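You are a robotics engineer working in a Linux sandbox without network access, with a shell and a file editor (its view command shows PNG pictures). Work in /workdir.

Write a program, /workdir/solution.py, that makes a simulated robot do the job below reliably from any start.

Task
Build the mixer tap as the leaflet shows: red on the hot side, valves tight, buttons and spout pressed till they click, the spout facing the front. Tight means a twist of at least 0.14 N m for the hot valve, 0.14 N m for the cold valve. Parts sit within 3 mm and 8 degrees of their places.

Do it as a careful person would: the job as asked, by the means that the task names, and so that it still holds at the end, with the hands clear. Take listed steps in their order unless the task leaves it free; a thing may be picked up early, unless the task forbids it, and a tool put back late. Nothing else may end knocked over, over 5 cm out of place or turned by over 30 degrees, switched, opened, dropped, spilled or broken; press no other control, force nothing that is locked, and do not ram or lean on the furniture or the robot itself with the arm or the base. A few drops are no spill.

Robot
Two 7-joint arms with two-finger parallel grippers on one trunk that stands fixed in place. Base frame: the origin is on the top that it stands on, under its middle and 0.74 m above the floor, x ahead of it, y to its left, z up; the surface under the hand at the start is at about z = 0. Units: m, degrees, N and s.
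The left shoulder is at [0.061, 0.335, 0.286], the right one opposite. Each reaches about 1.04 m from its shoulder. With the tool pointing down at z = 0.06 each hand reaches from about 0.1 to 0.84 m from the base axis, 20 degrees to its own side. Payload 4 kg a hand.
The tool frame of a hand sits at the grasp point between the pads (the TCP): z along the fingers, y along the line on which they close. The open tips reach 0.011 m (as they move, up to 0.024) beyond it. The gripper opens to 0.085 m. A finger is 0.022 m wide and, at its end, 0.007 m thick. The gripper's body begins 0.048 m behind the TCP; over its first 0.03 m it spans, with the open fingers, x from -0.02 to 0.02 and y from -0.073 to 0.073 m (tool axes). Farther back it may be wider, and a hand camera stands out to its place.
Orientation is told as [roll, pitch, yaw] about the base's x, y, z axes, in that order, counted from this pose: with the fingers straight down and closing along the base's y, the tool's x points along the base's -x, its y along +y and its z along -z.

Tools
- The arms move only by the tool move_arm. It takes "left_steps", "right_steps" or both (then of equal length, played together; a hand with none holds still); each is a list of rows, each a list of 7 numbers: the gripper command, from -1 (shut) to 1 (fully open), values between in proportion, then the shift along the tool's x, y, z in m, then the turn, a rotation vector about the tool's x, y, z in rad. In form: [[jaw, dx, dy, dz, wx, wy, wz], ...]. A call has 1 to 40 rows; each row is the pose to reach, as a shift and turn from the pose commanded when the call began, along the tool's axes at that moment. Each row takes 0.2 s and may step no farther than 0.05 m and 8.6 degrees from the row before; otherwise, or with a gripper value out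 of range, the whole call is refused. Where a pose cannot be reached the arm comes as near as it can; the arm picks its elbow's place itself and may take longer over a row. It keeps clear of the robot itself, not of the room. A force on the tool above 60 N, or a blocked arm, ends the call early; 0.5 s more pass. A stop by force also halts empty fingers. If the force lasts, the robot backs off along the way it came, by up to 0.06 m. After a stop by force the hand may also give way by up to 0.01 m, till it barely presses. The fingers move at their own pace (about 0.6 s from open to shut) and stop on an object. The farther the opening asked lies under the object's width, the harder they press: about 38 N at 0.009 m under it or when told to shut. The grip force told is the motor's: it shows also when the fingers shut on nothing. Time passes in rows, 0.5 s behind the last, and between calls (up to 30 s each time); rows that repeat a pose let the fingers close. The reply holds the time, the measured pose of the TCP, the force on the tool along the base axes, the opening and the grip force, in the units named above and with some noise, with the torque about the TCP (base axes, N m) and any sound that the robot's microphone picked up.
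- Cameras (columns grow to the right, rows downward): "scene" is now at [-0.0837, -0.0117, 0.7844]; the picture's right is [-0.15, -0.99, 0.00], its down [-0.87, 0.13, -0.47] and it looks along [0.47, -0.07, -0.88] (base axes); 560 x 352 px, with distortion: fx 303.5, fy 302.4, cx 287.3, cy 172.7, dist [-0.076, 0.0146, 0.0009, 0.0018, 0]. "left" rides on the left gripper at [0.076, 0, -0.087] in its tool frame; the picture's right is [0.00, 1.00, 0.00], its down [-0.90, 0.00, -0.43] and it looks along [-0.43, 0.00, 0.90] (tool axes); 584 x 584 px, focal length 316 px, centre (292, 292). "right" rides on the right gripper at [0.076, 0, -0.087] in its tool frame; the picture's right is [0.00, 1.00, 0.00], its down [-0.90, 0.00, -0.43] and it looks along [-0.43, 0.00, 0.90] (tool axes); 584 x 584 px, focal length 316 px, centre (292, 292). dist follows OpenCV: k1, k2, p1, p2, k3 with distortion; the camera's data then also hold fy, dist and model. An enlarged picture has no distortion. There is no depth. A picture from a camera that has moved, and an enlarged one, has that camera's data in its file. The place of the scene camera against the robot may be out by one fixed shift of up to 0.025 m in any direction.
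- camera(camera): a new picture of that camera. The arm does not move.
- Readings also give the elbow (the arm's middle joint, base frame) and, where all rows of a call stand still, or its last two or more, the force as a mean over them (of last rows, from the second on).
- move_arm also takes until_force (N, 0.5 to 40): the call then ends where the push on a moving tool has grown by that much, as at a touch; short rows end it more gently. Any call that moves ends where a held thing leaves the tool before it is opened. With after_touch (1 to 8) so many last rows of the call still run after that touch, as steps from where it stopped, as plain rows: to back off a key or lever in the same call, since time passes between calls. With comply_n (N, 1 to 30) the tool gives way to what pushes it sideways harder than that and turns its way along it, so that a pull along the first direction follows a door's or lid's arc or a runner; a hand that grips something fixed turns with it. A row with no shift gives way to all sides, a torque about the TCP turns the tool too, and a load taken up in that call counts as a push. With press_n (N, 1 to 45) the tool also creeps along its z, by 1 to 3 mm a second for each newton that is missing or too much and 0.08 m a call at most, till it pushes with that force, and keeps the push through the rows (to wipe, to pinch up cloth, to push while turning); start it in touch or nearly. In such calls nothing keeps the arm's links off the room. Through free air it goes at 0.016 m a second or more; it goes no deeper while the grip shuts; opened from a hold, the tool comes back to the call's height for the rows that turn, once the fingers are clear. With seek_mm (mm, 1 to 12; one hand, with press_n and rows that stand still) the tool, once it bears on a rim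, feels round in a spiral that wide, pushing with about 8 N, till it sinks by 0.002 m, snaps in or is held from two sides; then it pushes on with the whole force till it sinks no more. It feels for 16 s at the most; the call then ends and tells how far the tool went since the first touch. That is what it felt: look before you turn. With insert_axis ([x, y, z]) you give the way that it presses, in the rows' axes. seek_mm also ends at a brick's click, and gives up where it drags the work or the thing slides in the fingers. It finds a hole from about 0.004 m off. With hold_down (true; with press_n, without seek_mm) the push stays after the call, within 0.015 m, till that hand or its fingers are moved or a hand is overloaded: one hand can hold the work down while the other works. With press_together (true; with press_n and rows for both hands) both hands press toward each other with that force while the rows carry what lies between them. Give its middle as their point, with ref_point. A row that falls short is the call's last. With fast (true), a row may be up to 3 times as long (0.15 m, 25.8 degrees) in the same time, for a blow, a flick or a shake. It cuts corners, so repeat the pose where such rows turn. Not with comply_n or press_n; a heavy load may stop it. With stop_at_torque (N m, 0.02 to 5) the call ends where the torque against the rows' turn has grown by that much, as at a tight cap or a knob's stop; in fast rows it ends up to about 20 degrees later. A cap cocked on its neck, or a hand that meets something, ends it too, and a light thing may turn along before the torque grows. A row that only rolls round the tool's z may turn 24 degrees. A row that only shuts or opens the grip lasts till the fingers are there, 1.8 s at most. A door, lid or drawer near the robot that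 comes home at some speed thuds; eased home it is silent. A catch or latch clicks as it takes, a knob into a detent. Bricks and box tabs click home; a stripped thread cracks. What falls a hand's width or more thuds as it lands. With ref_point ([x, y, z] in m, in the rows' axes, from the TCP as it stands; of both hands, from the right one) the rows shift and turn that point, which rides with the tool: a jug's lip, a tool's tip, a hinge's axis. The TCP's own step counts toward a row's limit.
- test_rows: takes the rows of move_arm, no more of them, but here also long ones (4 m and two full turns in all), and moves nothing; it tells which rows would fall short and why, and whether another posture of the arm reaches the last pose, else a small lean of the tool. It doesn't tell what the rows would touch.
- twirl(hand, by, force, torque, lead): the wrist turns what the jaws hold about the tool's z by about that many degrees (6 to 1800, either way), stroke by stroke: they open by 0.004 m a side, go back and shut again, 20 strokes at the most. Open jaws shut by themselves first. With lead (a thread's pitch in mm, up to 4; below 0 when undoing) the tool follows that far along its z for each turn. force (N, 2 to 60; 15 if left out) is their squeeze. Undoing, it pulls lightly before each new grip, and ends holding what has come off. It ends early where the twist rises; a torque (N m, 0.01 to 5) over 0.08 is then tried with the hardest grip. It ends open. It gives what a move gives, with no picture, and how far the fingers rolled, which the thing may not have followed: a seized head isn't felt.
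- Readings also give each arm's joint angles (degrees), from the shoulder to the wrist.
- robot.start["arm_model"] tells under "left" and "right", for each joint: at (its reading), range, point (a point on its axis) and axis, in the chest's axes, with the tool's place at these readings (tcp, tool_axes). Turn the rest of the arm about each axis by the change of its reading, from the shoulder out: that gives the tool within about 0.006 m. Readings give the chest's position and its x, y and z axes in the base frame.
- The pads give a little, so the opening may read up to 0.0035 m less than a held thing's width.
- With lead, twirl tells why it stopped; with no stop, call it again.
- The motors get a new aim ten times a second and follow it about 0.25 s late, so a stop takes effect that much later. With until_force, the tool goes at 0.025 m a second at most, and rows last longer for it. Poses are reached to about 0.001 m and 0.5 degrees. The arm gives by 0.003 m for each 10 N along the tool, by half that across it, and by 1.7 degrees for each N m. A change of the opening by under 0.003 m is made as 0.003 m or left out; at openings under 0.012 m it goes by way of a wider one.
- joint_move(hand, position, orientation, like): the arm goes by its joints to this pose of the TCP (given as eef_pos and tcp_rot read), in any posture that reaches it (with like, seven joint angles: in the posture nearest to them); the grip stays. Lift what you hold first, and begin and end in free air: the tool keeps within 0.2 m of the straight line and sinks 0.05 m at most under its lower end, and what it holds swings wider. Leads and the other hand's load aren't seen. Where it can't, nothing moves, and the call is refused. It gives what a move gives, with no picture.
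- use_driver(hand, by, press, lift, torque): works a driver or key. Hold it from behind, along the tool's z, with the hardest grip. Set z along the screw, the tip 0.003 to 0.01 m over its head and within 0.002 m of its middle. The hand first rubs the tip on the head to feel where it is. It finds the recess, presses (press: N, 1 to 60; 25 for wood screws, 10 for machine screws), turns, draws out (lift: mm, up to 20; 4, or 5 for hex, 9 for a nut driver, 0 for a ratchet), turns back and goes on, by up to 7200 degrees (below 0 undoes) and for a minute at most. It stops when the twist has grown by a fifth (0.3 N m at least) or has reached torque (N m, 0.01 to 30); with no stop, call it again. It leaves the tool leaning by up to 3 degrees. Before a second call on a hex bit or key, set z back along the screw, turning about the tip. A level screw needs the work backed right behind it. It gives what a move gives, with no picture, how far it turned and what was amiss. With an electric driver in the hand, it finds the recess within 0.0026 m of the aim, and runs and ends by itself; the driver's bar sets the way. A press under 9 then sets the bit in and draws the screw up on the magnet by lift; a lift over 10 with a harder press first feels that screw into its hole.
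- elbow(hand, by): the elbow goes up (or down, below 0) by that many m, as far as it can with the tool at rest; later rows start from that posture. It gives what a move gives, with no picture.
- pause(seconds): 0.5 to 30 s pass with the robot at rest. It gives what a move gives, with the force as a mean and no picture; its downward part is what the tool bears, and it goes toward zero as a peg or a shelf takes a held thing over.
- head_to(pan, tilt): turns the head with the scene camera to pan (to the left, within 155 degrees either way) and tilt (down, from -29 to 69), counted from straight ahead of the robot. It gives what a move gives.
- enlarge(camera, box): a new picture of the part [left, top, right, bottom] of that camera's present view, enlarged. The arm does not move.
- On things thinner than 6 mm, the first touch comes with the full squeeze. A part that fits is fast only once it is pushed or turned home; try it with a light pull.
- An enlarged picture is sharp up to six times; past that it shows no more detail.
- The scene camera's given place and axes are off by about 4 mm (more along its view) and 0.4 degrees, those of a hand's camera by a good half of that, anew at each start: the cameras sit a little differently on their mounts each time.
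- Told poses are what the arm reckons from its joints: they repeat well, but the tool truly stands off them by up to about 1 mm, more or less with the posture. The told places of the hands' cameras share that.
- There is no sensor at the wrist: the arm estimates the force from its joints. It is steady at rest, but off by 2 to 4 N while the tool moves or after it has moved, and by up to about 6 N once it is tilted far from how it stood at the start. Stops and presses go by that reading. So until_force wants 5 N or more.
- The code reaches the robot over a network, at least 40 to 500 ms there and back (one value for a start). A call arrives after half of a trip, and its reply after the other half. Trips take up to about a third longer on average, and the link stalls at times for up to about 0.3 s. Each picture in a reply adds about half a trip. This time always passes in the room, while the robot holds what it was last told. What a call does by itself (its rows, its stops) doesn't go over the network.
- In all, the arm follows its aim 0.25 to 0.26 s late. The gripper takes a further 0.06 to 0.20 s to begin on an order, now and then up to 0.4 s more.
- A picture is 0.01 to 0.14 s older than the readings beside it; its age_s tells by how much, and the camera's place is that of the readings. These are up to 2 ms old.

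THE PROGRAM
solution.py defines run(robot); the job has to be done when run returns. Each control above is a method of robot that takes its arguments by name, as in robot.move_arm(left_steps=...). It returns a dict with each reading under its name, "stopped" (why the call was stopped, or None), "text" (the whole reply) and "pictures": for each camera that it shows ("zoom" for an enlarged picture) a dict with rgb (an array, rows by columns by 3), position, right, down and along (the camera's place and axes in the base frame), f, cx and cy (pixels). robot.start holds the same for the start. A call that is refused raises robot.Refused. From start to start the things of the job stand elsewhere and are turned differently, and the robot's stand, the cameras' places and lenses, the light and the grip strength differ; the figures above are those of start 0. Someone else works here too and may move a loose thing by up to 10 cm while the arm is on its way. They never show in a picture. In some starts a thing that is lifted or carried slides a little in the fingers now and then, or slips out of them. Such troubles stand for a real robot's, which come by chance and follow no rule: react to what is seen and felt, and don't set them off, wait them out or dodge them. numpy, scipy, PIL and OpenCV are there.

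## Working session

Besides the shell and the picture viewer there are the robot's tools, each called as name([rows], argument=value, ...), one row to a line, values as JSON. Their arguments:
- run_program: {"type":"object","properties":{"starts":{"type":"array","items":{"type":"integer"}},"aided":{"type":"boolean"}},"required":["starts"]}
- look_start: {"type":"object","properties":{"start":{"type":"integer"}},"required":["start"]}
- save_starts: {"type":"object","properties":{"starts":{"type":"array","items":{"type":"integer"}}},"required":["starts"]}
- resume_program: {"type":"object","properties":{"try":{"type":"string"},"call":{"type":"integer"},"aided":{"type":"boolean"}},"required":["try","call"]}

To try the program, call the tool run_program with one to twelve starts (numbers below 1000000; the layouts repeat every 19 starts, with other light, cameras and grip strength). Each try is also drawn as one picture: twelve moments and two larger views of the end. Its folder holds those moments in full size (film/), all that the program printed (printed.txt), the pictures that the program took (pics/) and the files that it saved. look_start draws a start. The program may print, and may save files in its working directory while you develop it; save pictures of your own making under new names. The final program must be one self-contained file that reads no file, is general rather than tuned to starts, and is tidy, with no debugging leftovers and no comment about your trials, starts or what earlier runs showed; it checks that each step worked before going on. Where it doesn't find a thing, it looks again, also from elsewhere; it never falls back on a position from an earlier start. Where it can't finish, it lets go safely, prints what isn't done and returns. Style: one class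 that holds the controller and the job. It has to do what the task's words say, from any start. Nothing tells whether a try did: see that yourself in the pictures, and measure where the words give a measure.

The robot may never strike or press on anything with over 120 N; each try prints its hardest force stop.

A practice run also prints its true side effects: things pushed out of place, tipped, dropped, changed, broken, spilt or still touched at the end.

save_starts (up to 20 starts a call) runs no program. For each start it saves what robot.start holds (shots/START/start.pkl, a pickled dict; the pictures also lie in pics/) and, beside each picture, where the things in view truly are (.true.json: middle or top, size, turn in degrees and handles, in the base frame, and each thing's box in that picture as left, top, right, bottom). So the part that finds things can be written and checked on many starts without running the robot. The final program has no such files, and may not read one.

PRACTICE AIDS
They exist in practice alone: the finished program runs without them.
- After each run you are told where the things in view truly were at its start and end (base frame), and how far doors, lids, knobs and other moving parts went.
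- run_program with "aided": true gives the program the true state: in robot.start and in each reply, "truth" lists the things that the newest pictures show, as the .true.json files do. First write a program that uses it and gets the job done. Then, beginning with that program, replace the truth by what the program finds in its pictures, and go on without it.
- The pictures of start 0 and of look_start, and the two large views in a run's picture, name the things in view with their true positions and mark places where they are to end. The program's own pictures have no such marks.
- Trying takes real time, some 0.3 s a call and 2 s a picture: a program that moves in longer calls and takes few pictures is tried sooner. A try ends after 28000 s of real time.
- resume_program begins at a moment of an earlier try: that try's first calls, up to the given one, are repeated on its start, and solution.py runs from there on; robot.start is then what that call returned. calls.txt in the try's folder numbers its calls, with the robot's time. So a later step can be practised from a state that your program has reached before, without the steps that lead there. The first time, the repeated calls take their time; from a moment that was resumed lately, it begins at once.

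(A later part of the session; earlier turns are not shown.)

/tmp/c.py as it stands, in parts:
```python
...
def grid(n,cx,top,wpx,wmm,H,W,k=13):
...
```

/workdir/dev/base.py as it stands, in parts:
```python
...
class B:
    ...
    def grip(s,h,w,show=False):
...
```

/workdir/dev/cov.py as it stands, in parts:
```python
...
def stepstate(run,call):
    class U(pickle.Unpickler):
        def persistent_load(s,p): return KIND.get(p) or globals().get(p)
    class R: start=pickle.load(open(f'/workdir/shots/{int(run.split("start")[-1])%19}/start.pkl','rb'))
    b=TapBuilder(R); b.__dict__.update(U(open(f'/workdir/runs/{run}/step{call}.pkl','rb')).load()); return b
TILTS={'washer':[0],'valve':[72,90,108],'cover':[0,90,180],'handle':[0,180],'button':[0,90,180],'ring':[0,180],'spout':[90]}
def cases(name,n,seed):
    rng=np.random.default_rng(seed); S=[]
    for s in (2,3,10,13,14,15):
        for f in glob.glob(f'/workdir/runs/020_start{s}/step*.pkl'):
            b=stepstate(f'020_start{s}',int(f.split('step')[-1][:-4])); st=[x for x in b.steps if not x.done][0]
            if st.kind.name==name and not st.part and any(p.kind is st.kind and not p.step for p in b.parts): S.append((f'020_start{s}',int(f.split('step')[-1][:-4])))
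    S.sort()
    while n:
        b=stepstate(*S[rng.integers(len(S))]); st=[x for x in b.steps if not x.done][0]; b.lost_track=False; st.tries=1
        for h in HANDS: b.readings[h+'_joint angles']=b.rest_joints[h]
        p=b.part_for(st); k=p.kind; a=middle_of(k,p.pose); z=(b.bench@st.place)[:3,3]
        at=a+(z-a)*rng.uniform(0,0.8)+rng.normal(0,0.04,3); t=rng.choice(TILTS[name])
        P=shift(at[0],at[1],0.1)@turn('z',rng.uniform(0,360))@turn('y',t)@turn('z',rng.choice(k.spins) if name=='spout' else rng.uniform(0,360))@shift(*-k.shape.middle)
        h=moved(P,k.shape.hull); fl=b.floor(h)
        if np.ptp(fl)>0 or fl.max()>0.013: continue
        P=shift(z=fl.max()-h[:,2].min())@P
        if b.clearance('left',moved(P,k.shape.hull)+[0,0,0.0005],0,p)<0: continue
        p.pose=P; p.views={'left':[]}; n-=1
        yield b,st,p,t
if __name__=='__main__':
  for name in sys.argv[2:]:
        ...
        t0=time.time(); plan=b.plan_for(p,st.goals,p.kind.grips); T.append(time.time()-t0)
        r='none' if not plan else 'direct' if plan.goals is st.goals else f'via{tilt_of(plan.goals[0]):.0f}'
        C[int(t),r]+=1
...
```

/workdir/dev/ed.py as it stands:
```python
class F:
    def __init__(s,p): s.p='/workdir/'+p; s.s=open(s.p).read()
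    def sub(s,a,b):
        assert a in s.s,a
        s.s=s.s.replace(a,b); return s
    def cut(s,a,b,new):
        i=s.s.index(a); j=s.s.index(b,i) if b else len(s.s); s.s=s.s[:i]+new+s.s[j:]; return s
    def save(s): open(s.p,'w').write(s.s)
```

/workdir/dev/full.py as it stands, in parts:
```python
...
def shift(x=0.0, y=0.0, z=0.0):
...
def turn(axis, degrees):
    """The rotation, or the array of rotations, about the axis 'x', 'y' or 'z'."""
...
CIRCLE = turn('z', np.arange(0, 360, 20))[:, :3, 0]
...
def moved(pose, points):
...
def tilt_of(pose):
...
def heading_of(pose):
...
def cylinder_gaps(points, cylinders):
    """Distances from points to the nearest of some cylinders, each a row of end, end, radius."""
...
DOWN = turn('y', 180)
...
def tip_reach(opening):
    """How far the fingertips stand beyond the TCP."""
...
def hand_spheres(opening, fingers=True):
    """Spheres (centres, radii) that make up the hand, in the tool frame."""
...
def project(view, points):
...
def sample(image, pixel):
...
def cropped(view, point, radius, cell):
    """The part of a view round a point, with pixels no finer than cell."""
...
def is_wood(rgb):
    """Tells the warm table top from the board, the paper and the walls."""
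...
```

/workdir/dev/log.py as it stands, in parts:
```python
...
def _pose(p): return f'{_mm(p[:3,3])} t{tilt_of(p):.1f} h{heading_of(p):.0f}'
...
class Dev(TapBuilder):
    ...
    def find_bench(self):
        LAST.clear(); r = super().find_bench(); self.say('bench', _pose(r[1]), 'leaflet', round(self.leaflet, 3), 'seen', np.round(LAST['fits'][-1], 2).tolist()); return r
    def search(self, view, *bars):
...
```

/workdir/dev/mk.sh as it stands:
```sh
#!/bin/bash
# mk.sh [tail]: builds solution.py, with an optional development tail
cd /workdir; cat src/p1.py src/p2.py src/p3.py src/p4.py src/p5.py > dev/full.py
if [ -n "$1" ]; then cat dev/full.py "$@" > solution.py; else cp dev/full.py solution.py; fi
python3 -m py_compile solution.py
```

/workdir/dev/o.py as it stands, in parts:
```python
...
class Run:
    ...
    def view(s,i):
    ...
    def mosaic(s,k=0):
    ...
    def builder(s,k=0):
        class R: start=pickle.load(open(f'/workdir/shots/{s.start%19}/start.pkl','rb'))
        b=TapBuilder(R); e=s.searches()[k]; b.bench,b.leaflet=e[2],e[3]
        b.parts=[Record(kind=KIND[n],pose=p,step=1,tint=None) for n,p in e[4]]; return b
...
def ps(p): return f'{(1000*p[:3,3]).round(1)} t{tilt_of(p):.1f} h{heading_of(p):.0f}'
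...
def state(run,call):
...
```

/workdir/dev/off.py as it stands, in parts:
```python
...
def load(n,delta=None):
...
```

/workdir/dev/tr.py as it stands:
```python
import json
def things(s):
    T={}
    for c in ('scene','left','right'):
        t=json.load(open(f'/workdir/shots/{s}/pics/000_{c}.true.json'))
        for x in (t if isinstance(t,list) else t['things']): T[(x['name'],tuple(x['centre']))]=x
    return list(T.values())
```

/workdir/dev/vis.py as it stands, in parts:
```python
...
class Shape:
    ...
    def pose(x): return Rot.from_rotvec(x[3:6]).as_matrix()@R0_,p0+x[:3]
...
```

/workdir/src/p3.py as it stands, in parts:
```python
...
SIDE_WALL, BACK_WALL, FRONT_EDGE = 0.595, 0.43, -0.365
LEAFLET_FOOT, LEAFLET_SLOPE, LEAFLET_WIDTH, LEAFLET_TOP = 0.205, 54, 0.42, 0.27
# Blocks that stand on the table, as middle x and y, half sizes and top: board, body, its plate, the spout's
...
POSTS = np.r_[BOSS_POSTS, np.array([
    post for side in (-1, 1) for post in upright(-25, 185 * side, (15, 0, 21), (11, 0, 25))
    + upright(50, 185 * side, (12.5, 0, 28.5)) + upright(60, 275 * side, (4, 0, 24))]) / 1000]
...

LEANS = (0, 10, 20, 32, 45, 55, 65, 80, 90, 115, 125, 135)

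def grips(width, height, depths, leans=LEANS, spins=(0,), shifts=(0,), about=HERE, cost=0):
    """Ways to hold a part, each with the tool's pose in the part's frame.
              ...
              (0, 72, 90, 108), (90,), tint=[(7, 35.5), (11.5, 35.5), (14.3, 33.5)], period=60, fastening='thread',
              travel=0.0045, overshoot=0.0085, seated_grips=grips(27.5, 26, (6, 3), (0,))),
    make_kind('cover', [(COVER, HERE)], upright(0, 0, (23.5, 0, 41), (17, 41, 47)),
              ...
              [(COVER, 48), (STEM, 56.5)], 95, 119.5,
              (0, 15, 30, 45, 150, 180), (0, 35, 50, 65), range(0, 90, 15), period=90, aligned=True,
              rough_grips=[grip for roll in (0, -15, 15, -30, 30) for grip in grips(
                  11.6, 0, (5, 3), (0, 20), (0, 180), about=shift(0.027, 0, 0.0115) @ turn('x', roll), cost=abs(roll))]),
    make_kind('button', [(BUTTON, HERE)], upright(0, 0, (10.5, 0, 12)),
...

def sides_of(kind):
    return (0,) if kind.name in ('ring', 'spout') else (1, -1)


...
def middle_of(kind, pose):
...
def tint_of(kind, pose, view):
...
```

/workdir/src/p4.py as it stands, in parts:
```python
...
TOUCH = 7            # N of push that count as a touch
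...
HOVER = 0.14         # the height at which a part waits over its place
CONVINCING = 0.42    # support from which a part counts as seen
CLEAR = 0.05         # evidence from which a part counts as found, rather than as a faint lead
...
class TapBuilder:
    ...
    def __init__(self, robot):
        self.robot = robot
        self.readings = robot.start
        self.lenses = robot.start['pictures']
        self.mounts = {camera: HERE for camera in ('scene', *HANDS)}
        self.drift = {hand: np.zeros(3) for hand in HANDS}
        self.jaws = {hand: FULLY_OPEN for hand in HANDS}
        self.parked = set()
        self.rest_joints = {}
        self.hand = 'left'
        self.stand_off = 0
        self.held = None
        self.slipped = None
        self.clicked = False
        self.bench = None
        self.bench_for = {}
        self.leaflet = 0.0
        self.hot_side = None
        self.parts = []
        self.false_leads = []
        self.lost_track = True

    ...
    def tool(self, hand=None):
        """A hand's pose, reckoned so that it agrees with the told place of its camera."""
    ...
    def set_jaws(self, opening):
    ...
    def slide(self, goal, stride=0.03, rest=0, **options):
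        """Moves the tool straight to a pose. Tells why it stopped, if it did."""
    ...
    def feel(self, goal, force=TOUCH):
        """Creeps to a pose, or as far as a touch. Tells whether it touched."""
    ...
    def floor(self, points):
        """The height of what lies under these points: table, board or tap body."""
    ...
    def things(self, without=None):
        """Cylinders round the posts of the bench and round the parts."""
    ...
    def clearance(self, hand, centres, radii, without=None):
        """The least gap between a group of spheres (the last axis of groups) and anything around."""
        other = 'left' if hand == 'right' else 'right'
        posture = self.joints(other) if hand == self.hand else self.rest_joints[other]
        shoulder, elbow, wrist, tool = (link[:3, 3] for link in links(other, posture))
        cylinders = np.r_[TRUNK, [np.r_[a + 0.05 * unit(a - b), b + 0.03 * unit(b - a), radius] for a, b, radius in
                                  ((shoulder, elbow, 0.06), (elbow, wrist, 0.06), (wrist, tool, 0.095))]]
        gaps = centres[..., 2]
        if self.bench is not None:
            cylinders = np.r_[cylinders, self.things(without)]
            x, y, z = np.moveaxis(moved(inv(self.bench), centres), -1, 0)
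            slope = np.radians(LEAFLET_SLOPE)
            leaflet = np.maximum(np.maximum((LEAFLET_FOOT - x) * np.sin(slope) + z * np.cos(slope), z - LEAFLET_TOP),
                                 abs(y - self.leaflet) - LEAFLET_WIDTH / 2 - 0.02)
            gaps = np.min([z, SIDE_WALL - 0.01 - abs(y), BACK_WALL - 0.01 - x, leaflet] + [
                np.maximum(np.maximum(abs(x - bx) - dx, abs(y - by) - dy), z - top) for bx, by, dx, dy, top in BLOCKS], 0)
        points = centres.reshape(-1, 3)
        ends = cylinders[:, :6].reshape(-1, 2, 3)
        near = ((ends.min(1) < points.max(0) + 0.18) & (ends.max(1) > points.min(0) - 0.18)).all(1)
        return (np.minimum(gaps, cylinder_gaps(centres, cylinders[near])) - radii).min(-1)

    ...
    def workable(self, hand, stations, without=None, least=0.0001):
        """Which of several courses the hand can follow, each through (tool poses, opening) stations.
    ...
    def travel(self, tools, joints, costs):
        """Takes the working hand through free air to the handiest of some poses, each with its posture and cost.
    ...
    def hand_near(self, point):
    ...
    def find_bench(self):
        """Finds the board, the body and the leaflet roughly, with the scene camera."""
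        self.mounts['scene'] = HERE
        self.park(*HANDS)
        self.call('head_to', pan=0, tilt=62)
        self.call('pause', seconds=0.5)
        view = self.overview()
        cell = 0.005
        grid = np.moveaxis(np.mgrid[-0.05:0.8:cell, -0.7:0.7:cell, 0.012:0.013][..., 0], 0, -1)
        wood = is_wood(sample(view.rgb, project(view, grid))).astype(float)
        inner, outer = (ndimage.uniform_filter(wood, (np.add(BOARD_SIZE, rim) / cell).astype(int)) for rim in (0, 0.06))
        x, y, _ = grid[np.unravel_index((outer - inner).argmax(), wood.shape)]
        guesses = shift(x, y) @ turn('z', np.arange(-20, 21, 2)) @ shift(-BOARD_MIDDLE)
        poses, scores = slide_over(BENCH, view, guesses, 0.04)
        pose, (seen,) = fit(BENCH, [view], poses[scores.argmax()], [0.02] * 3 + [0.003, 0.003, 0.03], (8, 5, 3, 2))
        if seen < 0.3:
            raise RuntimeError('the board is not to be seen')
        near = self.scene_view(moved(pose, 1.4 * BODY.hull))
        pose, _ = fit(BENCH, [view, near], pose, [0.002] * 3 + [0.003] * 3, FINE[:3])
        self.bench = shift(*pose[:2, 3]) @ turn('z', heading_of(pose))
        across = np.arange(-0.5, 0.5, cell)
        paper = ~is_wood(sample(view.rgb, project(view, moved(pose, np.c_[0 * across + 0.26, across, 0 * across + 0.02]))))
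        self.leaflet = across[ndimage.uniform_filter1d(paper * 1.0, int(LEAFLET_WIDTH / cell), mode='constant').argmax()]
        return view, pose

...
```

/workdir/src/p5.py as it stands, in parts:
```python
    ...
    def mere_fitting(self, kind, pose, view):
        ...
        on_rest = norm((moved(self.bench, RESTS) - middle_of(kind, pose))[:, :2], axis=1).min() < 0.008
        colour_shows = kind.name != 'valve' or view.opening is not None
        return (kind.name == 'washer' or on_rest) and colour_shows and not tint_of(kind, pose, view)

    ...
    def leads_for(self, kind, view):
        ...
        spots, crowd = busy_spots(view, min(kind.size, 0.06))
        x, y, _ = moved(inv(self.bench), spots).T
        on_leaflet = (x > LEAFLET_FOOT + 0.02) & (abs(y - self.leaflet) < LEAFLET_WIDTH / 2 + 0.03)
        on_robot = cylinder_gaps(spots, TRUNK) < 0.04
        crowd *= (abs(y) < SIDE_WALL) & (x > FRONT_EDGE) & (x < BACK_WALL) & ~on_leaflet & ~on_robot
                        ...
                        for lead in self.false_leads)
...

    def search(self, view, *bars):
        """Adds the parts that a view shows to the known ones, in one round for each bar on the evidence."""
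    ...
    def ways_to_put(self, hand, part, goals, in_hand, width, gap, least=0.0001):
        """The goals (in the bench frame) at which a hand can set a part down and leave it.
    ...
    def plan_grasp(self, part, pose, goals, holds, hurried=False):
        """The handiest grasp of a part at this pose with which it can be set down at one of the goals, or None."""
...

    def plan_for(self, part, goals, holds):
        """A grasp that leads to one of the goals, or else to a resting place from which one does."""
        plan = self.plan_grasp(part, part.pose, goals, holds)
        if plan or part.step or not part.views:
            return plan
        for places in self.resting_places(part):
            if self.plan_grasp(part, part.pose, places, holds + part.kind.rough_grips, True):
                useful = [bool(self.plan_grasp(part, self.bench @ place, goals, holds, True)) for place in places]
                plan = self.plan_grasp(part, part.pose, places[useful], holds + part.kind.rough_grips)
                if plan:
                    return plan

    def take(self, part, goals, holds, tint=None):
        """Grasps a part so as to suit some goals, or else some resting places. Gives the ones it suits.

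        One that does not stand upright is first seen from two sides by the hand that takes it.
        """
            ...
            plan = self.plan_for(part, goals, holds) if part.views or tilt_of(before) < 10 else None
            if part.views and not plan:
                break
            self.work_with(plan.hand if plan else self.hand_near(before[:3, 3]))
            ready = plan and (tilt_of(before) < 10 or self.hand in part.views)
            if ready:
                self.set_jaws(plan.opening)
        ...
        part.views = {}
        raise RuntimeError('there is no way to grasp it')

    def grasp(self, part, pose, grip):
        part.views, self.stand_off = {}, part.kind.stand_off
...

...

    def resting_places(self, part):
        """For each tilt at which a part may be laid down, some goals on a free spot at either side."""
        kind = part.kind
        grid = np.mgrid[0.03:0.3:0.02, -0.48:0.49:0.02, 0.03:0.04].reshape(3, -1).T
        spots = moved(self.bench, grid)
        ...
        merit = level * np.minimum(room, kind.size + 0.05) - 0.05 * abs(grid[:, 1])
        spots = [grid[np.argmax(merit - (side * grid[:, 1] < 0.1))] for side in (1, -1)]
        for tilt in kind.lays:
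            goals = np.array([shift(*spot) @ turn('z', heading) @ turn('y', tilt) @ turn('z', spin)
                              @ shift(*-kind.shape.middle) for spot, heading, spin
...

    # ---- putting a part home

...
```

```bash
cd /workdir && cat > dev/e1.py <<'E'
from ed import F
f=F('src/p3.py')
f.sub("LEANS = (0, 10, 20, 32, 45, 55, 65, 80, 90, 115, 125, 135)","LEANS = (0, 10, 20, 32, 45, 55, 65, 80, 90, 115, 125, 135, 160, 180)")
f.sub('''              travel=0.0045, overshoot=0.0085, seated_grips=grips(27.5, 26, (6, 3), (0,))),''',
'''              travel=0.0045, overshoot=0.0085, seated_grips=grips(27.5, 26, (6, 3), (0,)),
              rough_grips=grips(27.5, 26, (6, 3), (108, 125)) + grips(14, 4, (4,), (72, 90, 108), cost=20)
              + grips(8, 52, (3,), (72, 90, 108), cost=40)
              + grips(63, 0, (3,), (0, 20), (90,), about=shift(z=0.0316) @ turn('y', 90), cost=160)),''')
f.sub('''              (0, 15, 30, 45, 150, 180), (0, 35, 50, 65), range(0, 90, 15), period=90, aligned=True,
              rough_grips=[grip for roll in (0, -15, 15, -30, 30) for grip in grips(
                  11.6, 0, (5, 3), (0, 20), (0, 180), about=shift(0.027, 0, 0.0115) @ turn('x', roll), cost=abs(roll))]),''',
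'''              (0, 15, 30, 45, 150, 180), (0, 35, 50, 65, 75), range(0, 90, 15), period=90, aligned=True,
              rough_grips=grips(36, 11.5, (5,), (180,), [45]) + grips(57, 11.5, (3,), (115, 125), shifts=(-8, 8))
              + [grip for roll in (0, -15, 15, -30, 30, 180) for grip in grips(
                  11.6, 0, (5, 3), (0, 20), (0, 180), about=shift(0.027, 0, 0.0115) @ turn('x', roll), cost=abs(roll))]),''')
f.save()
f=F('src/p5.py')
f.cut("    def plan_for(self","    def take(self",'''    def plan_for(self, part, goals, holds):
        """A grasp that leads to one of the goals, to a resting place from which one does, or at least to more room."""
        plan = self.plan_grasp(part, part.pose, goals, holds)
        if plan or part.step or not part.views:
            return plan
        any_holds = holds + part.kind.rough_grips
        for tilt in part.kind.lays:
            places = self.resting_places(part, tilt)
            if self.plan_grasp(part, part.pose, places, any_holds, True):
                useful = [bool(self.plan_grasp(part, self.bench @ place, goals, holds, True)) for place in places]
                plan = self.plan_grasp(part, part.pose, places[useful], any_holds)
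                if plan:
                    return plan
        return self.plan_grasp(part, part.pose, self.resting_places(part, tilt_of(part.pose)), any_holds)

''')
f.sub('''            if part.views and not plan:
                break
''','''            if part.views and not plan:
                if not part.step:
                    self.nudge(part)
                break
''')
f.sub('''    def grasp(self, part, pose, grip):''','''    def nudge(self, part):
        """Pushes or drags a part that cannot be grasped toward more room, with the tips of the shut fingers."""
        hull, foot = moved(part.pose, part.kind.shape.hull), middle_of(part.kind, part.pose)
        foot[2] = max(hull[:, 2].min(), *self.floor(foot)) + 0.004
        strokes = []
        for heading, way in zip(range(0, 360, 20), CIRCLE):
            gaps = self.clearance(self.hand, hull + np.outer([0, 0.01, 0.02, NUDGE], way)[:, None] + [0, 0, 0.002], 0, part)
            room = self.clearance(self.hand, foot + NUDGE * way + [[0, 0, 0.05]], 0, part)
            if gaps.min() > min(gaps[0], 0) - 0.001:
                strokes += [(shift(*foot + lead * way) @ turn('z', heading + yaw) @ turn(axis, lean) @ DOWN
                             @ shift(z=-tip_reach(0)), shift(*(NUDGE - min(lead, 0) / 2) * way),
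                             abs(lean) + 60 * (lead >= 0) + 3000 * max(lead, 0) - 8000 * room)
                            for lead, yaw, (axis, lean) in product(
                                (((hull - foot) @ way).min() - 0.016, 0, 0.008), range(0, 360, 90),
                                (('x', 0), ('x', -25), ('x', 25), ('y', -25), ('y', 25)))]
        if not strokes:
            return
        starts, ways, costs = map(np.array, zip(*strokes))
        rise = shift(z=hull[:, 2].max() - foot[2] + 0.03)
        index, joints, strain = self.workable(self.hand, [(rise @ starts, 0), (starts, 0), (ways @ starts, 0)], part)
        self.lost_track = True
        self.set_jaws(0)
        best = index[self.travel(rise @ starts[index], joints, strain + costs[index])]
        self.feel(starts[best])
        self.feel(ways[best] @ self.tool(), 2 * TOUCH)
        self.slide(rise @ self.tool())

    def grasp(self, part, pose, grip):''')
f.sub('''    def resting_places(self, part):
        """For each tilt at which a part may be laid down, some goals on a free spot at either side."""''',
'''    def resting_places(self, part, tilt):
        """Goals for laying a part down at this tilt, on a free spot at either side."""''')
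f.cut("        for tilt in kind.lays:\n            goals = np.array","    # ---- putting a part home",'''        goals = np.array([shift(*spot) @ turn('z', heading) @ turn('y', tilt) @ turn('z', spin) @ shift(*-kind.shape.middle)
                          for spot, heading, spin in product(spots, range(0, 360, 45), kind.spins[0] + np.array([0, 180]))])
        hulls = moved(self.bench @ goals, kind.shape.hull)
        goals[:, 2, 3] += (self.floor(hulls) - hulls[..., 2]).max(1)
        return goals

''')
f.save()
f=F('src/p4.py')
f.sub("CONVINCING = 0.42","NUDGE = 0.04         # how far a part is pushed where there is no room to grasp it\nCONVINCING = 0.42").save()
E
cd dev && python3 e1.py && cd .. && export OPENBLAS_NUM_THREADS=1 && (timeout 560 python3 dev/cov.py 30 valve handle ring > v/c1.txt 2>&1 &) ; timeout 560 python3 dev/cov.py 30 button spout > v/c2.txt 2>&1; while pgrep -f cov.py >/dev/null; do sleep 3; done; cat v/c1.txt v/c2.txt
```

```text
valve [((72, 'direct'), 12), ((72, 'via90'), 1), ((90, 'direct'), 5), ((90, 'via90'), 1), ((108, 'direct'), 6), ((108, 'via90'), 5)] time mean 1.4 max 5.9
handle [((0, 'direct'), 15), ((180, 'via180'), 3), ((180, 'via65'), 2), ((180, 'via75'), 10)] time mean 4.9 max 19.6
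ring [((0, 'direct'), 15), ((180, 'via180'), 3), ((180, 'via65'), 12)] time mean 8.3 max 22.1
    button 180 [  49. -153.   18.]
    button 180 [150. 201.  18.]
    button 180 [ 100. -160.   18.]
    button 90 [  50. -165.   23.]
    button 180 [ 57. 156.  18.]
    button 180 [  1. 151.  18.]
    button 180 [ 80. 152.  18.]
    button 180 [  98. -152.   18.]
button [((0, 'direct'), 9), ((90, 'direct'), 7), ((90, 'none'), 1), ((180, 'none'), 7), ((180, 'via180'), 3), ((180, 'via90'), 3)] time mean 7.3 max 47.2
    spout 90 [113.  53.  25.]
    spout 90 [111.  60.  25.]
spout [((90, 'direct'), 28), ((90, 'none'), 2)] time mean 0.2 max 0.4
```

```bash
cd /workdir && export OPENBLAS_NUM_THREADS=1 && cat > dev/t1.py <<'E'
import sys; sys.argv=sys.argv[:1]
exec(open('/workdir/dev/cov.py').read().replace("__name__=='__main__'","0"))
for b,st,p,t in cases('button',30,1):
    m=(1000*moved(inv(b.bench),middle_of(p.kind,p.pose))[0]).round()
    if t==180 and m[0] in (150,100,57):
        G=b.resting_places(p,tilt_of(p.pose)); print(m,'tilt',tilt_of(p.pose),'spots',G[[0,-1],:3,3])
        for g in p.kind.grips:
            if g.lean==180 and g.cost<170:
                h=b.hand_near(p.pose[:3,3]); S=p.pose@turn('z',np.arange(0,360,15))@g.tool; op=g.width+0.004
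                c,r=hand_spheres(op); print('  ',g.cost,b.clearance(h,moved(S,c),r,p).max(),len(b.workable(h,[(S,op)],p)[0]),len(b.ways_to_put(h,p,G,inv(g.tool),g.width,0.004)[0]))
        print([(q.kind.name,(1000*moved(inv(b.bench),q.pose[:3,3])[0]).round()) for q in b.parts if not q.step])
E
python3 dev/t1.py
```

```text
[150. 201.  18.] tilt 180.0 spots [[ 0.21  0.12  0.01]
 [ 0.23 -0.18  0.01]]
   135.0 0.002101352463835672 286 0
   153.0 0.0021013524754856672 285 0
   153.0 0.002101352475485674 285 0
   160.0 0.003801352463835672 284 0
[('spout', array([ 96., 143.,  26.])), ('ring', array([ 165., -116.,   12.])), ('button', array([150., 201.,  24.])), ('button', array([ 128., -225.,   12.]))]
[ 100. -160.   18.] tilt 180.0 spots [[ 0.21  0.12  0.01]
 [ 0.23 -0.18  0.01]]
   135.0 0.0021013526047172007 282 0
   153.0 0.002101352616386696 282 0
   153.0 0.0021013526163866994 282 0
   160.0 0.003801352604717201 282 0
[('spout', array([ 95., 143.,  26.])), ('ring', array([ 164., -116.,   12.])), ('button', array([ 100., -160.,   24.]))]
[ 57. 156.  18.] tilt 180.0 spots [[ 0.21  0.12  0.01]
 [ 0.21 -0.12  0.01]]
   135.0 0.0020620101714239544 104 0
   153.0 0.0020620101701301612 105 0
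   153.0 0.0020620101701301647 82 0
   160.0 0.0037620101592019083 104 0
[('spout', array([ 96., 144.,  26.])), ('ring', array([ 115., -140.,   12.])), ('button', array([ 57., 156.,  24.])), ('button', array([ 157., -252.,   12.]))]
```

```bash
cd /workdir && cat > dev/e1.py <<'E'
from ed import F
f=F('src/p5.py')
f.cut("        grid = np.mgrid[0.03:0.3","        spots = [grid[",'''        grid = np.mgrid[0.01:0.18:0.02, -0.48:0.49:0.02, 0.03:0.04].reshape(3, -1).T
        spots = moved(self.bench, grid)
        level = np.ptp(self.floor(spots[:, None] + (kind.size + 0.01) * CIRCLE), axis=1) == 0
        room = np.min([self.clearance(self.hand, spots[:, None] + [0, 0, 0.12], 0, part),
                       cylinder_gaps(spots, self.things(part)), LEAFLET_FOOT + 0.02 - grid[:, 0]], 0)
        merit = level * np.minimum(room, kind.size + 0.08) - 0.05 * abs(grid[:, 1])
''').save()
E
cd dev && python3 e1.py && cd .. && export OPENBLAS_NUM_THREADS=1 && python3 dev/t1.py | grep spots -A1; (timeout 560 python3 dev/cov.py 30 valve handle ring > v/c1.txt 2>&1 &) ; timeout 500 python3 dev/cov.py 30 button cover > v/c2.txt 2>&1; while pgrep -f cov.py >/dev/null; do sleep 3; done; cat v/c1.txt v/c2.txt
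```

```text
[150. 201.  18.] tilt 180.0 spots [[ 0.01  0.38  0.01]
 [ 0.01 -0.38  0.01]]
--
[ 100. -160.   18.] tilt 180.0 spots [[ 0.01  0.38  0.01]
 [ 0.01 -0.38  0.01]]
--
[ 57. 156.  18.] tilt 180.0 spots [[ 0.01  0.38  0.01]
 [ 0.01 -0.38  0.01]]
valve [((72, 'direct'), 12), ((72, 'via90'), 1), ((90, 'direct'), 5), ((90, 'via90'), 1), ((108, 'direct'), 6), ((108, 'via108'), 1), ((108, 'via90'), 4)] time mean 1.2 max 6.2
handle [((0, 'direct'), 15), ((180, 'via180'), 3), ((180, 'via65'), 3), ((180, 'via75'), 9)] time mean 6.5 max 22.9
ring [((0, 'direct'), 15), ((180, 'via180'), 3), ((180, 'via65'), 12)] time mean 10.5 max 30.7
button [((0, 'direct'), 9), ((90, 'direct'), 7), ((90, 'via35'), 1), ((180, 'via180'), 6), ((180, 'via90'), 7)] time mean 5.9 max 20.3
cover [((0, 'direct'), 10), ((90, 'direct'), 8), ((180, 'via90'), 12)] time mean 3.3 max 10.9
```

```bash
cd /workdir && export OPENBLAS_NUM_THREADS=1 && cat > dev/t1.py <<'E'
import sys; sys.argv=sys.argv[:1]
exec(open('/workdir/dev/cov.py').read().replace("__name__=='__main__'","0"))
import re
for s in (4,5,7,17,18):
    L=open(f'/workdir/runs/020_start{s}/log.txt').read().splitlines()
    calls=[int(re.search(r' c(\d+)',L[i+1]).group(1)) for i,l in enumerate(L) if 'no way to grasp' in l][:2]
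    for c in calls:
        b=state(f'020_start{s}',c); st=[x for x in b.steps if not x.done][0]
        P=[p for p in b.parts+b.false_leads[-1:] if p.kind is st.kind and not p.step and p.failures]
        if not P: continue
        p=P[0]; p.views={b.hand:[]}
        t0=time.time(); plan=b.plan_for(p,st.goals,p.kind.grips)
        print(s,c,st.title,ps(inv(b.bench)@p.pose),'->',plan and ('direct' if plan.goals is st.goals else f'via{tilt_of(plan.goals[0]):.0f}',plan.hand,plan.grip.width,plan.grip.lean),round(time.time()-t0,1))
        def travel(tools,joints,costs):
            i=np.argmin(abs(joints-b.joints()).max(1)+costs); print('     nudge: options',len(tools),'start',ps(inv(b.bench)@tools[i]@DOWN)); return i
        def feel(g,f=7): print('     feel',ps(inv(b.bench)@g@DOWN) if f==7 else (g@inv(b.tool()))[:3,3]*1000)
        b.travel=travel; b.feel=feel; b.set_jaws=lambda o:0; b.slide=lambda g:0
        t0=time.time()
        try: b.nudge(p)
        except Exception as e: print('     ',repr(e))
        print('     t',round(time.time()-t0,1))
E
python3 dev/t1.py
```

```text
4 360 hot button [ 4.9  0.1 57.6] t12.6 h0 -> None 6.3
      ValueError('attempt to get argmin of an empty sequence')
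     t 0.5
4 363 hot button [ 3.6 -0.2 58.7] t8.4 h0 -> None 5.9
      ValueError('attempt to get argmin of an empty sequence')
     t 0.4
5 365 hot handle [ 21.9 232.9  29.6] t179.3 h-173 -> ('via75', 'left', 0.057, -125) 12.6
     nudge: options 1398 start [ 14.2 189.8  83.7] t0.0 h80
     feel [ 14.2 189.8  40. ] t0.0 h80
     feel [10.73 60.87 -0.  ]
     t 0.2
5 368 hot handle [ 22.  232.6  31. ] t179.0 h-36 -> ('via75', 'left', 0.057, -125) 14.0
     nudge: options 2161 start [ 14.5 189.6  85.2] t0.0 h80
     feel [ 14.5 189.6  40.9] t0.0 h80
     feel [10.73 60.85  0.  ]
     t 0.3
7 157 hot valve [-35.6 145.9  25.8] t88.0 h34 -> ('via90', 'left', 0.014, -72) 3.5
     nudge: options 63 start [  0.  160.3  93. ] t25.0 h70
     feel [  0.  160.3  37.7] t25.0 h70
     feel [ 37.59 -13.68   0.  ]
     t 0.1
7 160 hot valve [-35.3 146.   25.9] t88.0 h34 -> ('via90', 'left', 0.014, -72) 3.8
     nudge: options 63 start [  0.2 160.4  93. ] t25.0 h70
     feel [  0.2 160.4  37.7] t25.0 h70
     feel [ 37.59 -13.68   0.  ]
     t 0.0
17 567 cold washer [-16.5 140.9  28.5] t89.7 h26 -> None 1.3
     nudge: options 431 start [-13.  140.4  97.3] t25.0 h-130
     feel [-13.  140.4  37.6] t25.0 h-130
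     feel [-30.64  25.71  -0.  ]
     t 0.1
17 570 cold washer [-15.5 141.2  29.3] t90.0 h26 -> None 1.3
     nudge: options 435 start [-12.1 140.6  98.1] t25.0 h-130
     feel [-12.1 140.6  38.1] t25.0 h-130
     feel [-30.64  25.71   0.  ]
     t 0.1
18 211 cold valve [204.2 -59.7  13.6] t87.6 h-66 -> None 0.4
      ValueError('attempt to get argmin of an empty sequence')
     t 0.1
18 214 cold valve [204.1 -59.6  13.6] t87.9 h-66 -> None 0.5
      ValueError('attempt to get argmin of an empty sequence')
     t 0.1
```

```bash
cd /workdir && export OPENBLAS_NUM_THREADS=1 && python3 - <<'E'
import glob,json,numpy as np
for s in range(19):
    T={}
    for f in glob.glob(f'/workdir/shots/{s}/**/*.true.json',recursive=True):
        j=json.load(open(f))
        for t in (j if isinstance(j,list) else j.get('things',[])): T[t['name']]=t
    l,b=T.get('tap leaflet'),T.get('tap body')
    if l and b: print(s,np.round(np.array(l['centre'])-b['centre'],3),l['size'],l['yaw'],b['yaw'])
E
cat > dev/t1.py <<'E'
exec(open('/workdir/dev/o.py').read())
r=Run('020_start18'); b=r.builder(1); v=r.mosaic(1)
c=cropped(v,moved(b.bench,np.array([0.22,0,0.]))[0],0.25,0.0006); im=c.rgb[...,:3].copy()
for x in (0.19,0.205,0.25):
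    u=project(c,moved(b.bench,np.c_[np.full(40,x),np.linspace(-.25,.25,40),np.zeros(40)]))
    for p in u: cv2.circle(im,(int(p[0]),int(p[1])),2,(0,255,0),-1)
save(im,'a')
E
python3 dev/t1.py
```

```text
0 [ 0.335 -0.018  0.088] [0.42, 0.193, 0.265] -90.0 -90.0
1 [ 0.331 -0.067  0.088] [0.42, 0.193, 0.265] -91.0 -90.0
2 [ 0.319 -0.063  0.088] [0.42, 0.193, 0.265] -92.0 -90.0
3 [0.313 0.004 0.088] [0.42, 0.193, 0.265] -91.0 -90.0
4 [0.331 0.056 0.088] [0.42, 0.193, 0.265] -91.0 -90.0
5 [ 0.326 -0.008  0.088] [0.42, 0.193, 0.265] -87.0 -90.0
6 [ 0.313 -0.004  0.088] [0.42, 0.193, 0.265] -91.0 -90.0
7 [0.315 0.07  0.088] [0.42, 0.193, 0.265] -92.0 -90.0
8 [0.316 0.027 0.088] [0.42, 0.193, 0.265] -91.0 -90.0
9 [0.325 0.    0.088] [0.42, 0.193, 0.265] -90.0 -90.0
10 [ 0.325 -0.039  0.088] [0.42, 0.193, 0.265] -91.0 -90.0
11 [0.31  0.042 0.088] [0.42, 0.193, 0.265] -89.0 -90.0
12 [0.335 0.016 0.088] [0.42, 0.193, 0.265] -91.0 -90.0
13 [ 0.326 -0.03   0.088] [0.42, 0.193, 0.265] -90.0 -90.0
14 [0.307 0.012 0.088] [0.42, 0.193, 0.265] -89.0 -90.0
15 [ 0.331 -0.088  0.088] [0.42, 0.193, 0.265] -88.0 -90.0
16 [ 0.32  -0.048  0.088] [0.42, 0.193, 0.265] -93.0 -90.0
17 [0.313 0.052 0.088] [0.42, 0.193, 0.265] -87.0 -90.0
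18 [ 0.326 -0.086  0.088] [0.42, 0.193, 0.265] -87.0 -90.0
```

View /workdir/v/a.png

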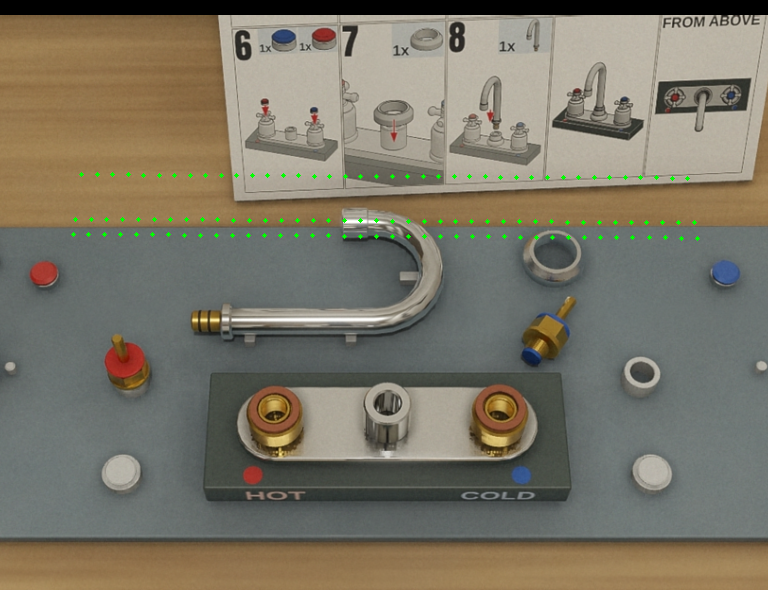

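```bash
cd /workdir && grep -n "leaflet\|LEAFLET" src/*.py dev/log.py dev/o.py | cut -c1-170 && cat > dev/e1.py <<'E'
from ed import F
f=F('src/p3.py')
f.sub("LEAFLET_FOOT, LEAFLET_SLOPE, LEAFLET_WIDTH, LEAFLET_TOP = 0.205, 54, 0.42, 0.27","LEAFLET_SLOPE, LEAFLET_WIDTH, LEAFLET_TOP = np.radians(58), 0.42, 0.27")
f.sub('''def sides_of(kind):''','''def leaflet_in(view, bench):
    """The frame in the middle of the leaflet's foot, in that of the bench: where paper begins and wood ends."""
    across = np.arange(-0.25, 0.251, 0.005)
    frames = np.array([shift(x, y) @ turn('z', yaw) for x, y, yaw in
                       product(np.arange(0.2, 0.26, 0.003), np.arange(-0.15, 0.151, 0.006), range(-5, 6))])
    strips = np.array([[(x, y, z) for y in across] for x, z in ((-0.005, 0), (0.004, 0.006), (0.025, 0.035))])
    before, on, above = np.split(~is_wood(sample(view.rgb, project(view, moved(bench @ frames, strips.reshape(-1, 3))))), 3, 1)
    within = abs(across) < LEAFLET_WIDTH / 2
    return frames[np.argmax(1.0 * (on & ~before) @ within + above @ (2.0 * within - 1))]


def sides_of(kind):''').save()
f=F('src/p4.py')
f.sub("self.leaflet = 0.0","self.leaflet = None")
f.cut("            x, y, z = np.moveaxis(moved(inv(self.bench), centres), -1, 0)\n            slope","            gaps = np.min([z",'''            x, y, z = np.moveaxis(moved(inv(self.bench @ self.leaflet), centres), -1, 0)
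            leaflet = np.max([z * np.cos(LEAFLET_SLOPE) - (x + 0.004) * np.sin(LEAFLET_SLOPE), z - LEAFLET_TOP,
                              abs(y) - LEAFLET_WIDTH / 2 - 0.02], 0)
            x, y, z = np.moveaxis(moved(inv(self.bench), centres), -1, 0)
''')
f.cut("        self.bench = shift(*pose[:2, 3]) @ turn('z', heading_of(pose))\n","        return view, pose",'''        self.bench, self.leaflet = shift(*pose[:2, 3]) @ turn('z', heading_of(pose)), leaflet_in(view, pose)
''').save()
f=F('src/p5.py')
f.sub('''        x, y, _ = moved(inv(self.bench), spots).T
        on_leaflet = (x > LEAFLET_FOOT + 0.02) & (abs(y - self.leaflet) < LEAFLET_WIDTH / 2 + 0.03)
''','''        x, y, _ = moved(inv(self.bench @ self.leaflet), spots).T
        on_leaflet = (x > -0.005) & (abs(y) < LEAFLET_WIDTH / 2 + 0.03)
        x, y, _ = moved(inv(self.bench), spots).T
''')
f.sub("LEAFLET_FOOT + 0.02 - grid[:, 0]","self.leaflet[0, 3] - grid[:, 0]")
f.sub('''        colour_shows = kind.name != 'valve' or view.opening is not None
        return (kind.name == 'washer' or on_rest) and colour_shows and not tint_of(kind, pose, view)''',
'''        buried = np.mean(cylinder_gaps(moved(inv(self.bench) @ pose, kind.shape.hull), POSTS) < -0.002) > 0.5
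        colour_shows = kind.name != 'valve' or view.opening is not None
        return (kind.name == 'washer' or on_rest or buried) and colour_shows and not tint_of(kind, pose, view)''')
f.sub('''        if not strokes:
            return
        starts, ways, costs = map(np.array, zip(*strokes))
''','''        if not strokes:
            return
        starts, ways, costs = map(np.array, zip(*strokes))
''')
f.save()
f=F('dev/log.py'); f.sub("round(self.leaflet, 3)","_pose(self.leaflet)").save()
f=F('dev/o.py'); f.sub("b.bench,b.leaflet=e[2],e[3]","b.bench,b.leaflet=e[2],(e[3] if np.ndim(e[3]) else shift(0.225,e[3]))")
f.sub(".load()); return b",".load()); b.leaflet=b.leaflet if np.ndim(b.leaflet) else shift(0.225,b.leaflet); return b").save()
f=F('dev/cov.py'); f.sub(".load()); return b",".load()); b.leaflet=b.leaflet if np.ndim(b.leaflet) else shift(0.225,b.leaflet); return b").save()
E
cd dev && python3 e1.py && cd .. && export OPENBLAS_NUM_THREADS=1 && cat > dev/t1.py <<'E'
exec(open('/workdir/dev/o.py').read())
for d in sorted(glob.glob('/workdir/runs/020_start*')+glob.glob('/workdir/runs/018_start*')):
    r=Run(d); v=r.view(0); b=r.builder()
    i=[i for i,m in enumerate(r.V) if m['name']=='scene' and norm(m['mount']-np.eye(4))>1e-6][0]; v.camera=v.camera@r.V[i]['mount']
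    t0=time.time(); L=leaflet_in(v,b.bench); T={t['name']:t for m in r.V[:8] for t in m['truth'] or []}
    l,o=T['tap leaflet'],T['tap body']; print(r.start,ps(L),'true',((np.array(l['centre'])-o['centre'])[:2]*1000-[96.5,0]).round(),l['yaw']+90,round(time.time()-t0,1))
E
python3 dev/t1.py
```

```text
src/p1.py:1:"""Builds the mixer tap that the leaflet shows.
src/p3.py:10:LEAFLET_FOOT, LEAFLET_SLOPE, LEAFLET_WIDTH, LEAFLET_TOP = 0.205, 54, 0.42, 0.27
src/p3.py:157:    """The leaflet's steps in order. The sides of a pair take turns at coming first, which saves a change of hands."""
src/p4.py:34:        self.leaflet = 0.0
src/p4.py:124:            slope = np.radians(LEAFLET_SLOPE)
src/p4.py:125:            leaflet = np.maximum(np.maximum((LEAFLET_FOOT - x) * np.sin(slope) + z * np.cos(slope), z - LEAFLET_TOP),
src/p4.py:126:                                 abs(y - self.leaflet) - LEAFLET_WIDTH / 2 - 0.02)
src/p4.py:127:            gaps = np.min([z, SIDE_WALL - 0.01 - abs(y), BACK_WALL - 0.01 - x, leaflet] + [
src/p4.py:311:        """Finds the board, the body and the leaflet roughly, with the scene camera."""
src/p4.py:332:        self.leaflet = across[ndimage.uniform_filter1d(paper * 1.0, int(LEAFLET_WIDTH / cell), mode='constant').argmax()]
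src/p5.py:32:        on_leaflet = (x > LEAFLET_FOOT + 0.02) & (abs(y - self.leaflet) < LEAFLET_WIDTH / 2 + 0.03)
src/p5.py:34:        crowd *= (abs(y) < SIDE_WALL) & (x > FRONT_EDGE) & (x < BACK_WALL) & ~on_leaflet & ~on_robot
src/p5.py:384:                       cylinder_gaps(spots, self.things(part)), LEAFLET_FOOT + 0.02 - grid[:, 0]], 0)
dev/log.py:50:        LAST.clear(); r = super().find_bench(); self.say('bench', _pose(r[1]), 'leaflet', round(self.leaflet, 3), 'seen', np.round(LAST['fits'][-1], 2).toli
dev/log.py:52:        n = len(self.parts); LOG['events'].append(('search', len(LOG['views']), self.bench, self.leaflet, [(p.kind.name, p.pose) for p in self.parts]))
dev/o.py:22:        b=TapBuilder(R); e=s.searches()[k]; b.bench,b.leaflet=e[2],e[3]
0 [239. -18.   0.] t0.0 h0 true [238. -18.] 0.0 0.6
1 [236. -60.   0.] t0.0 h-2 true [234. -67.] -1.0 0.4
10 [227. -36.   0.] t0.0 h-1 true [228. -39.] -1.0 0.4
12 [239.  18.   0.] t0.0 h0 true [238.  16.] -1.0 0.5
16 [224. -42.   0.] t0.0 h-3 true [223. -48.] -3.0 0.4
2 [224. -60.   0.] t0.0 h-2 true [222. -63.] -2.0 0.4
10 [227. -36.   0.] t0.0 h-1 true [228. -39.] -1.0 0.4
13 [230. -24.   0.] t0.0 h-1 true [230. -30.] 0.0 0.4
14 [215.  12.   0.] t0.0 h0 true [210.  12.] 1.0 0.4
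15 [233. -90.   0.] t0.0 h2 true [234. -88.] 2.0 0.4
17 [224.  48.   0.] t0.0 h2 true [216.  52.] 3.0 0.5
18 [230. -90.   0.] t0.0 h3 true [229. -86.] 3.0 0.4
2 [224. -60.   0.] t0.0 h-2 true [222. -63.] -2.0 0.4
3 [224.   6.   0.] t0.0 h-1 true [216.   4.] -1.0 0.4
4 [236.  60.   0.] t0.0 h-1 true [234.  56.] -1.0 0.4
5 [230. -12.   0.] t0.0 h3 true [230.  -8.] 3.0 0.4
6 [224.   0.   0.] t0.0 h-1 true [216.  -4.] -1.0 0.4
7 [224.  78.   0.] t0.0 h-1 true [218.  70.] -2.0 0.4
```

```bash
cd /workdir && sed -i 's/(x + 0.004) \* np.sin(LEAFLET_SLOPE)/(x + 0.008) * np.sin(LEAFLET_SLOPE)/' src/p4.py && dev/mk.sh dev/log.py && export OPENBLAS_NUM_THREADS=1 && timeout 300 python3 dev/cov.py 6 washer valve spout
```

```text
washer [((0, 'direct'), 6)] time mean 0.0 max 0.0
valve [((72, 'direct'), 4), ((90, 'direct'), 1), ((108, 'direct'), 1)] time mean 0.2 max 0.3
spout [((90, 'direct'), 6)] time mean 0.2 max 0.3
```

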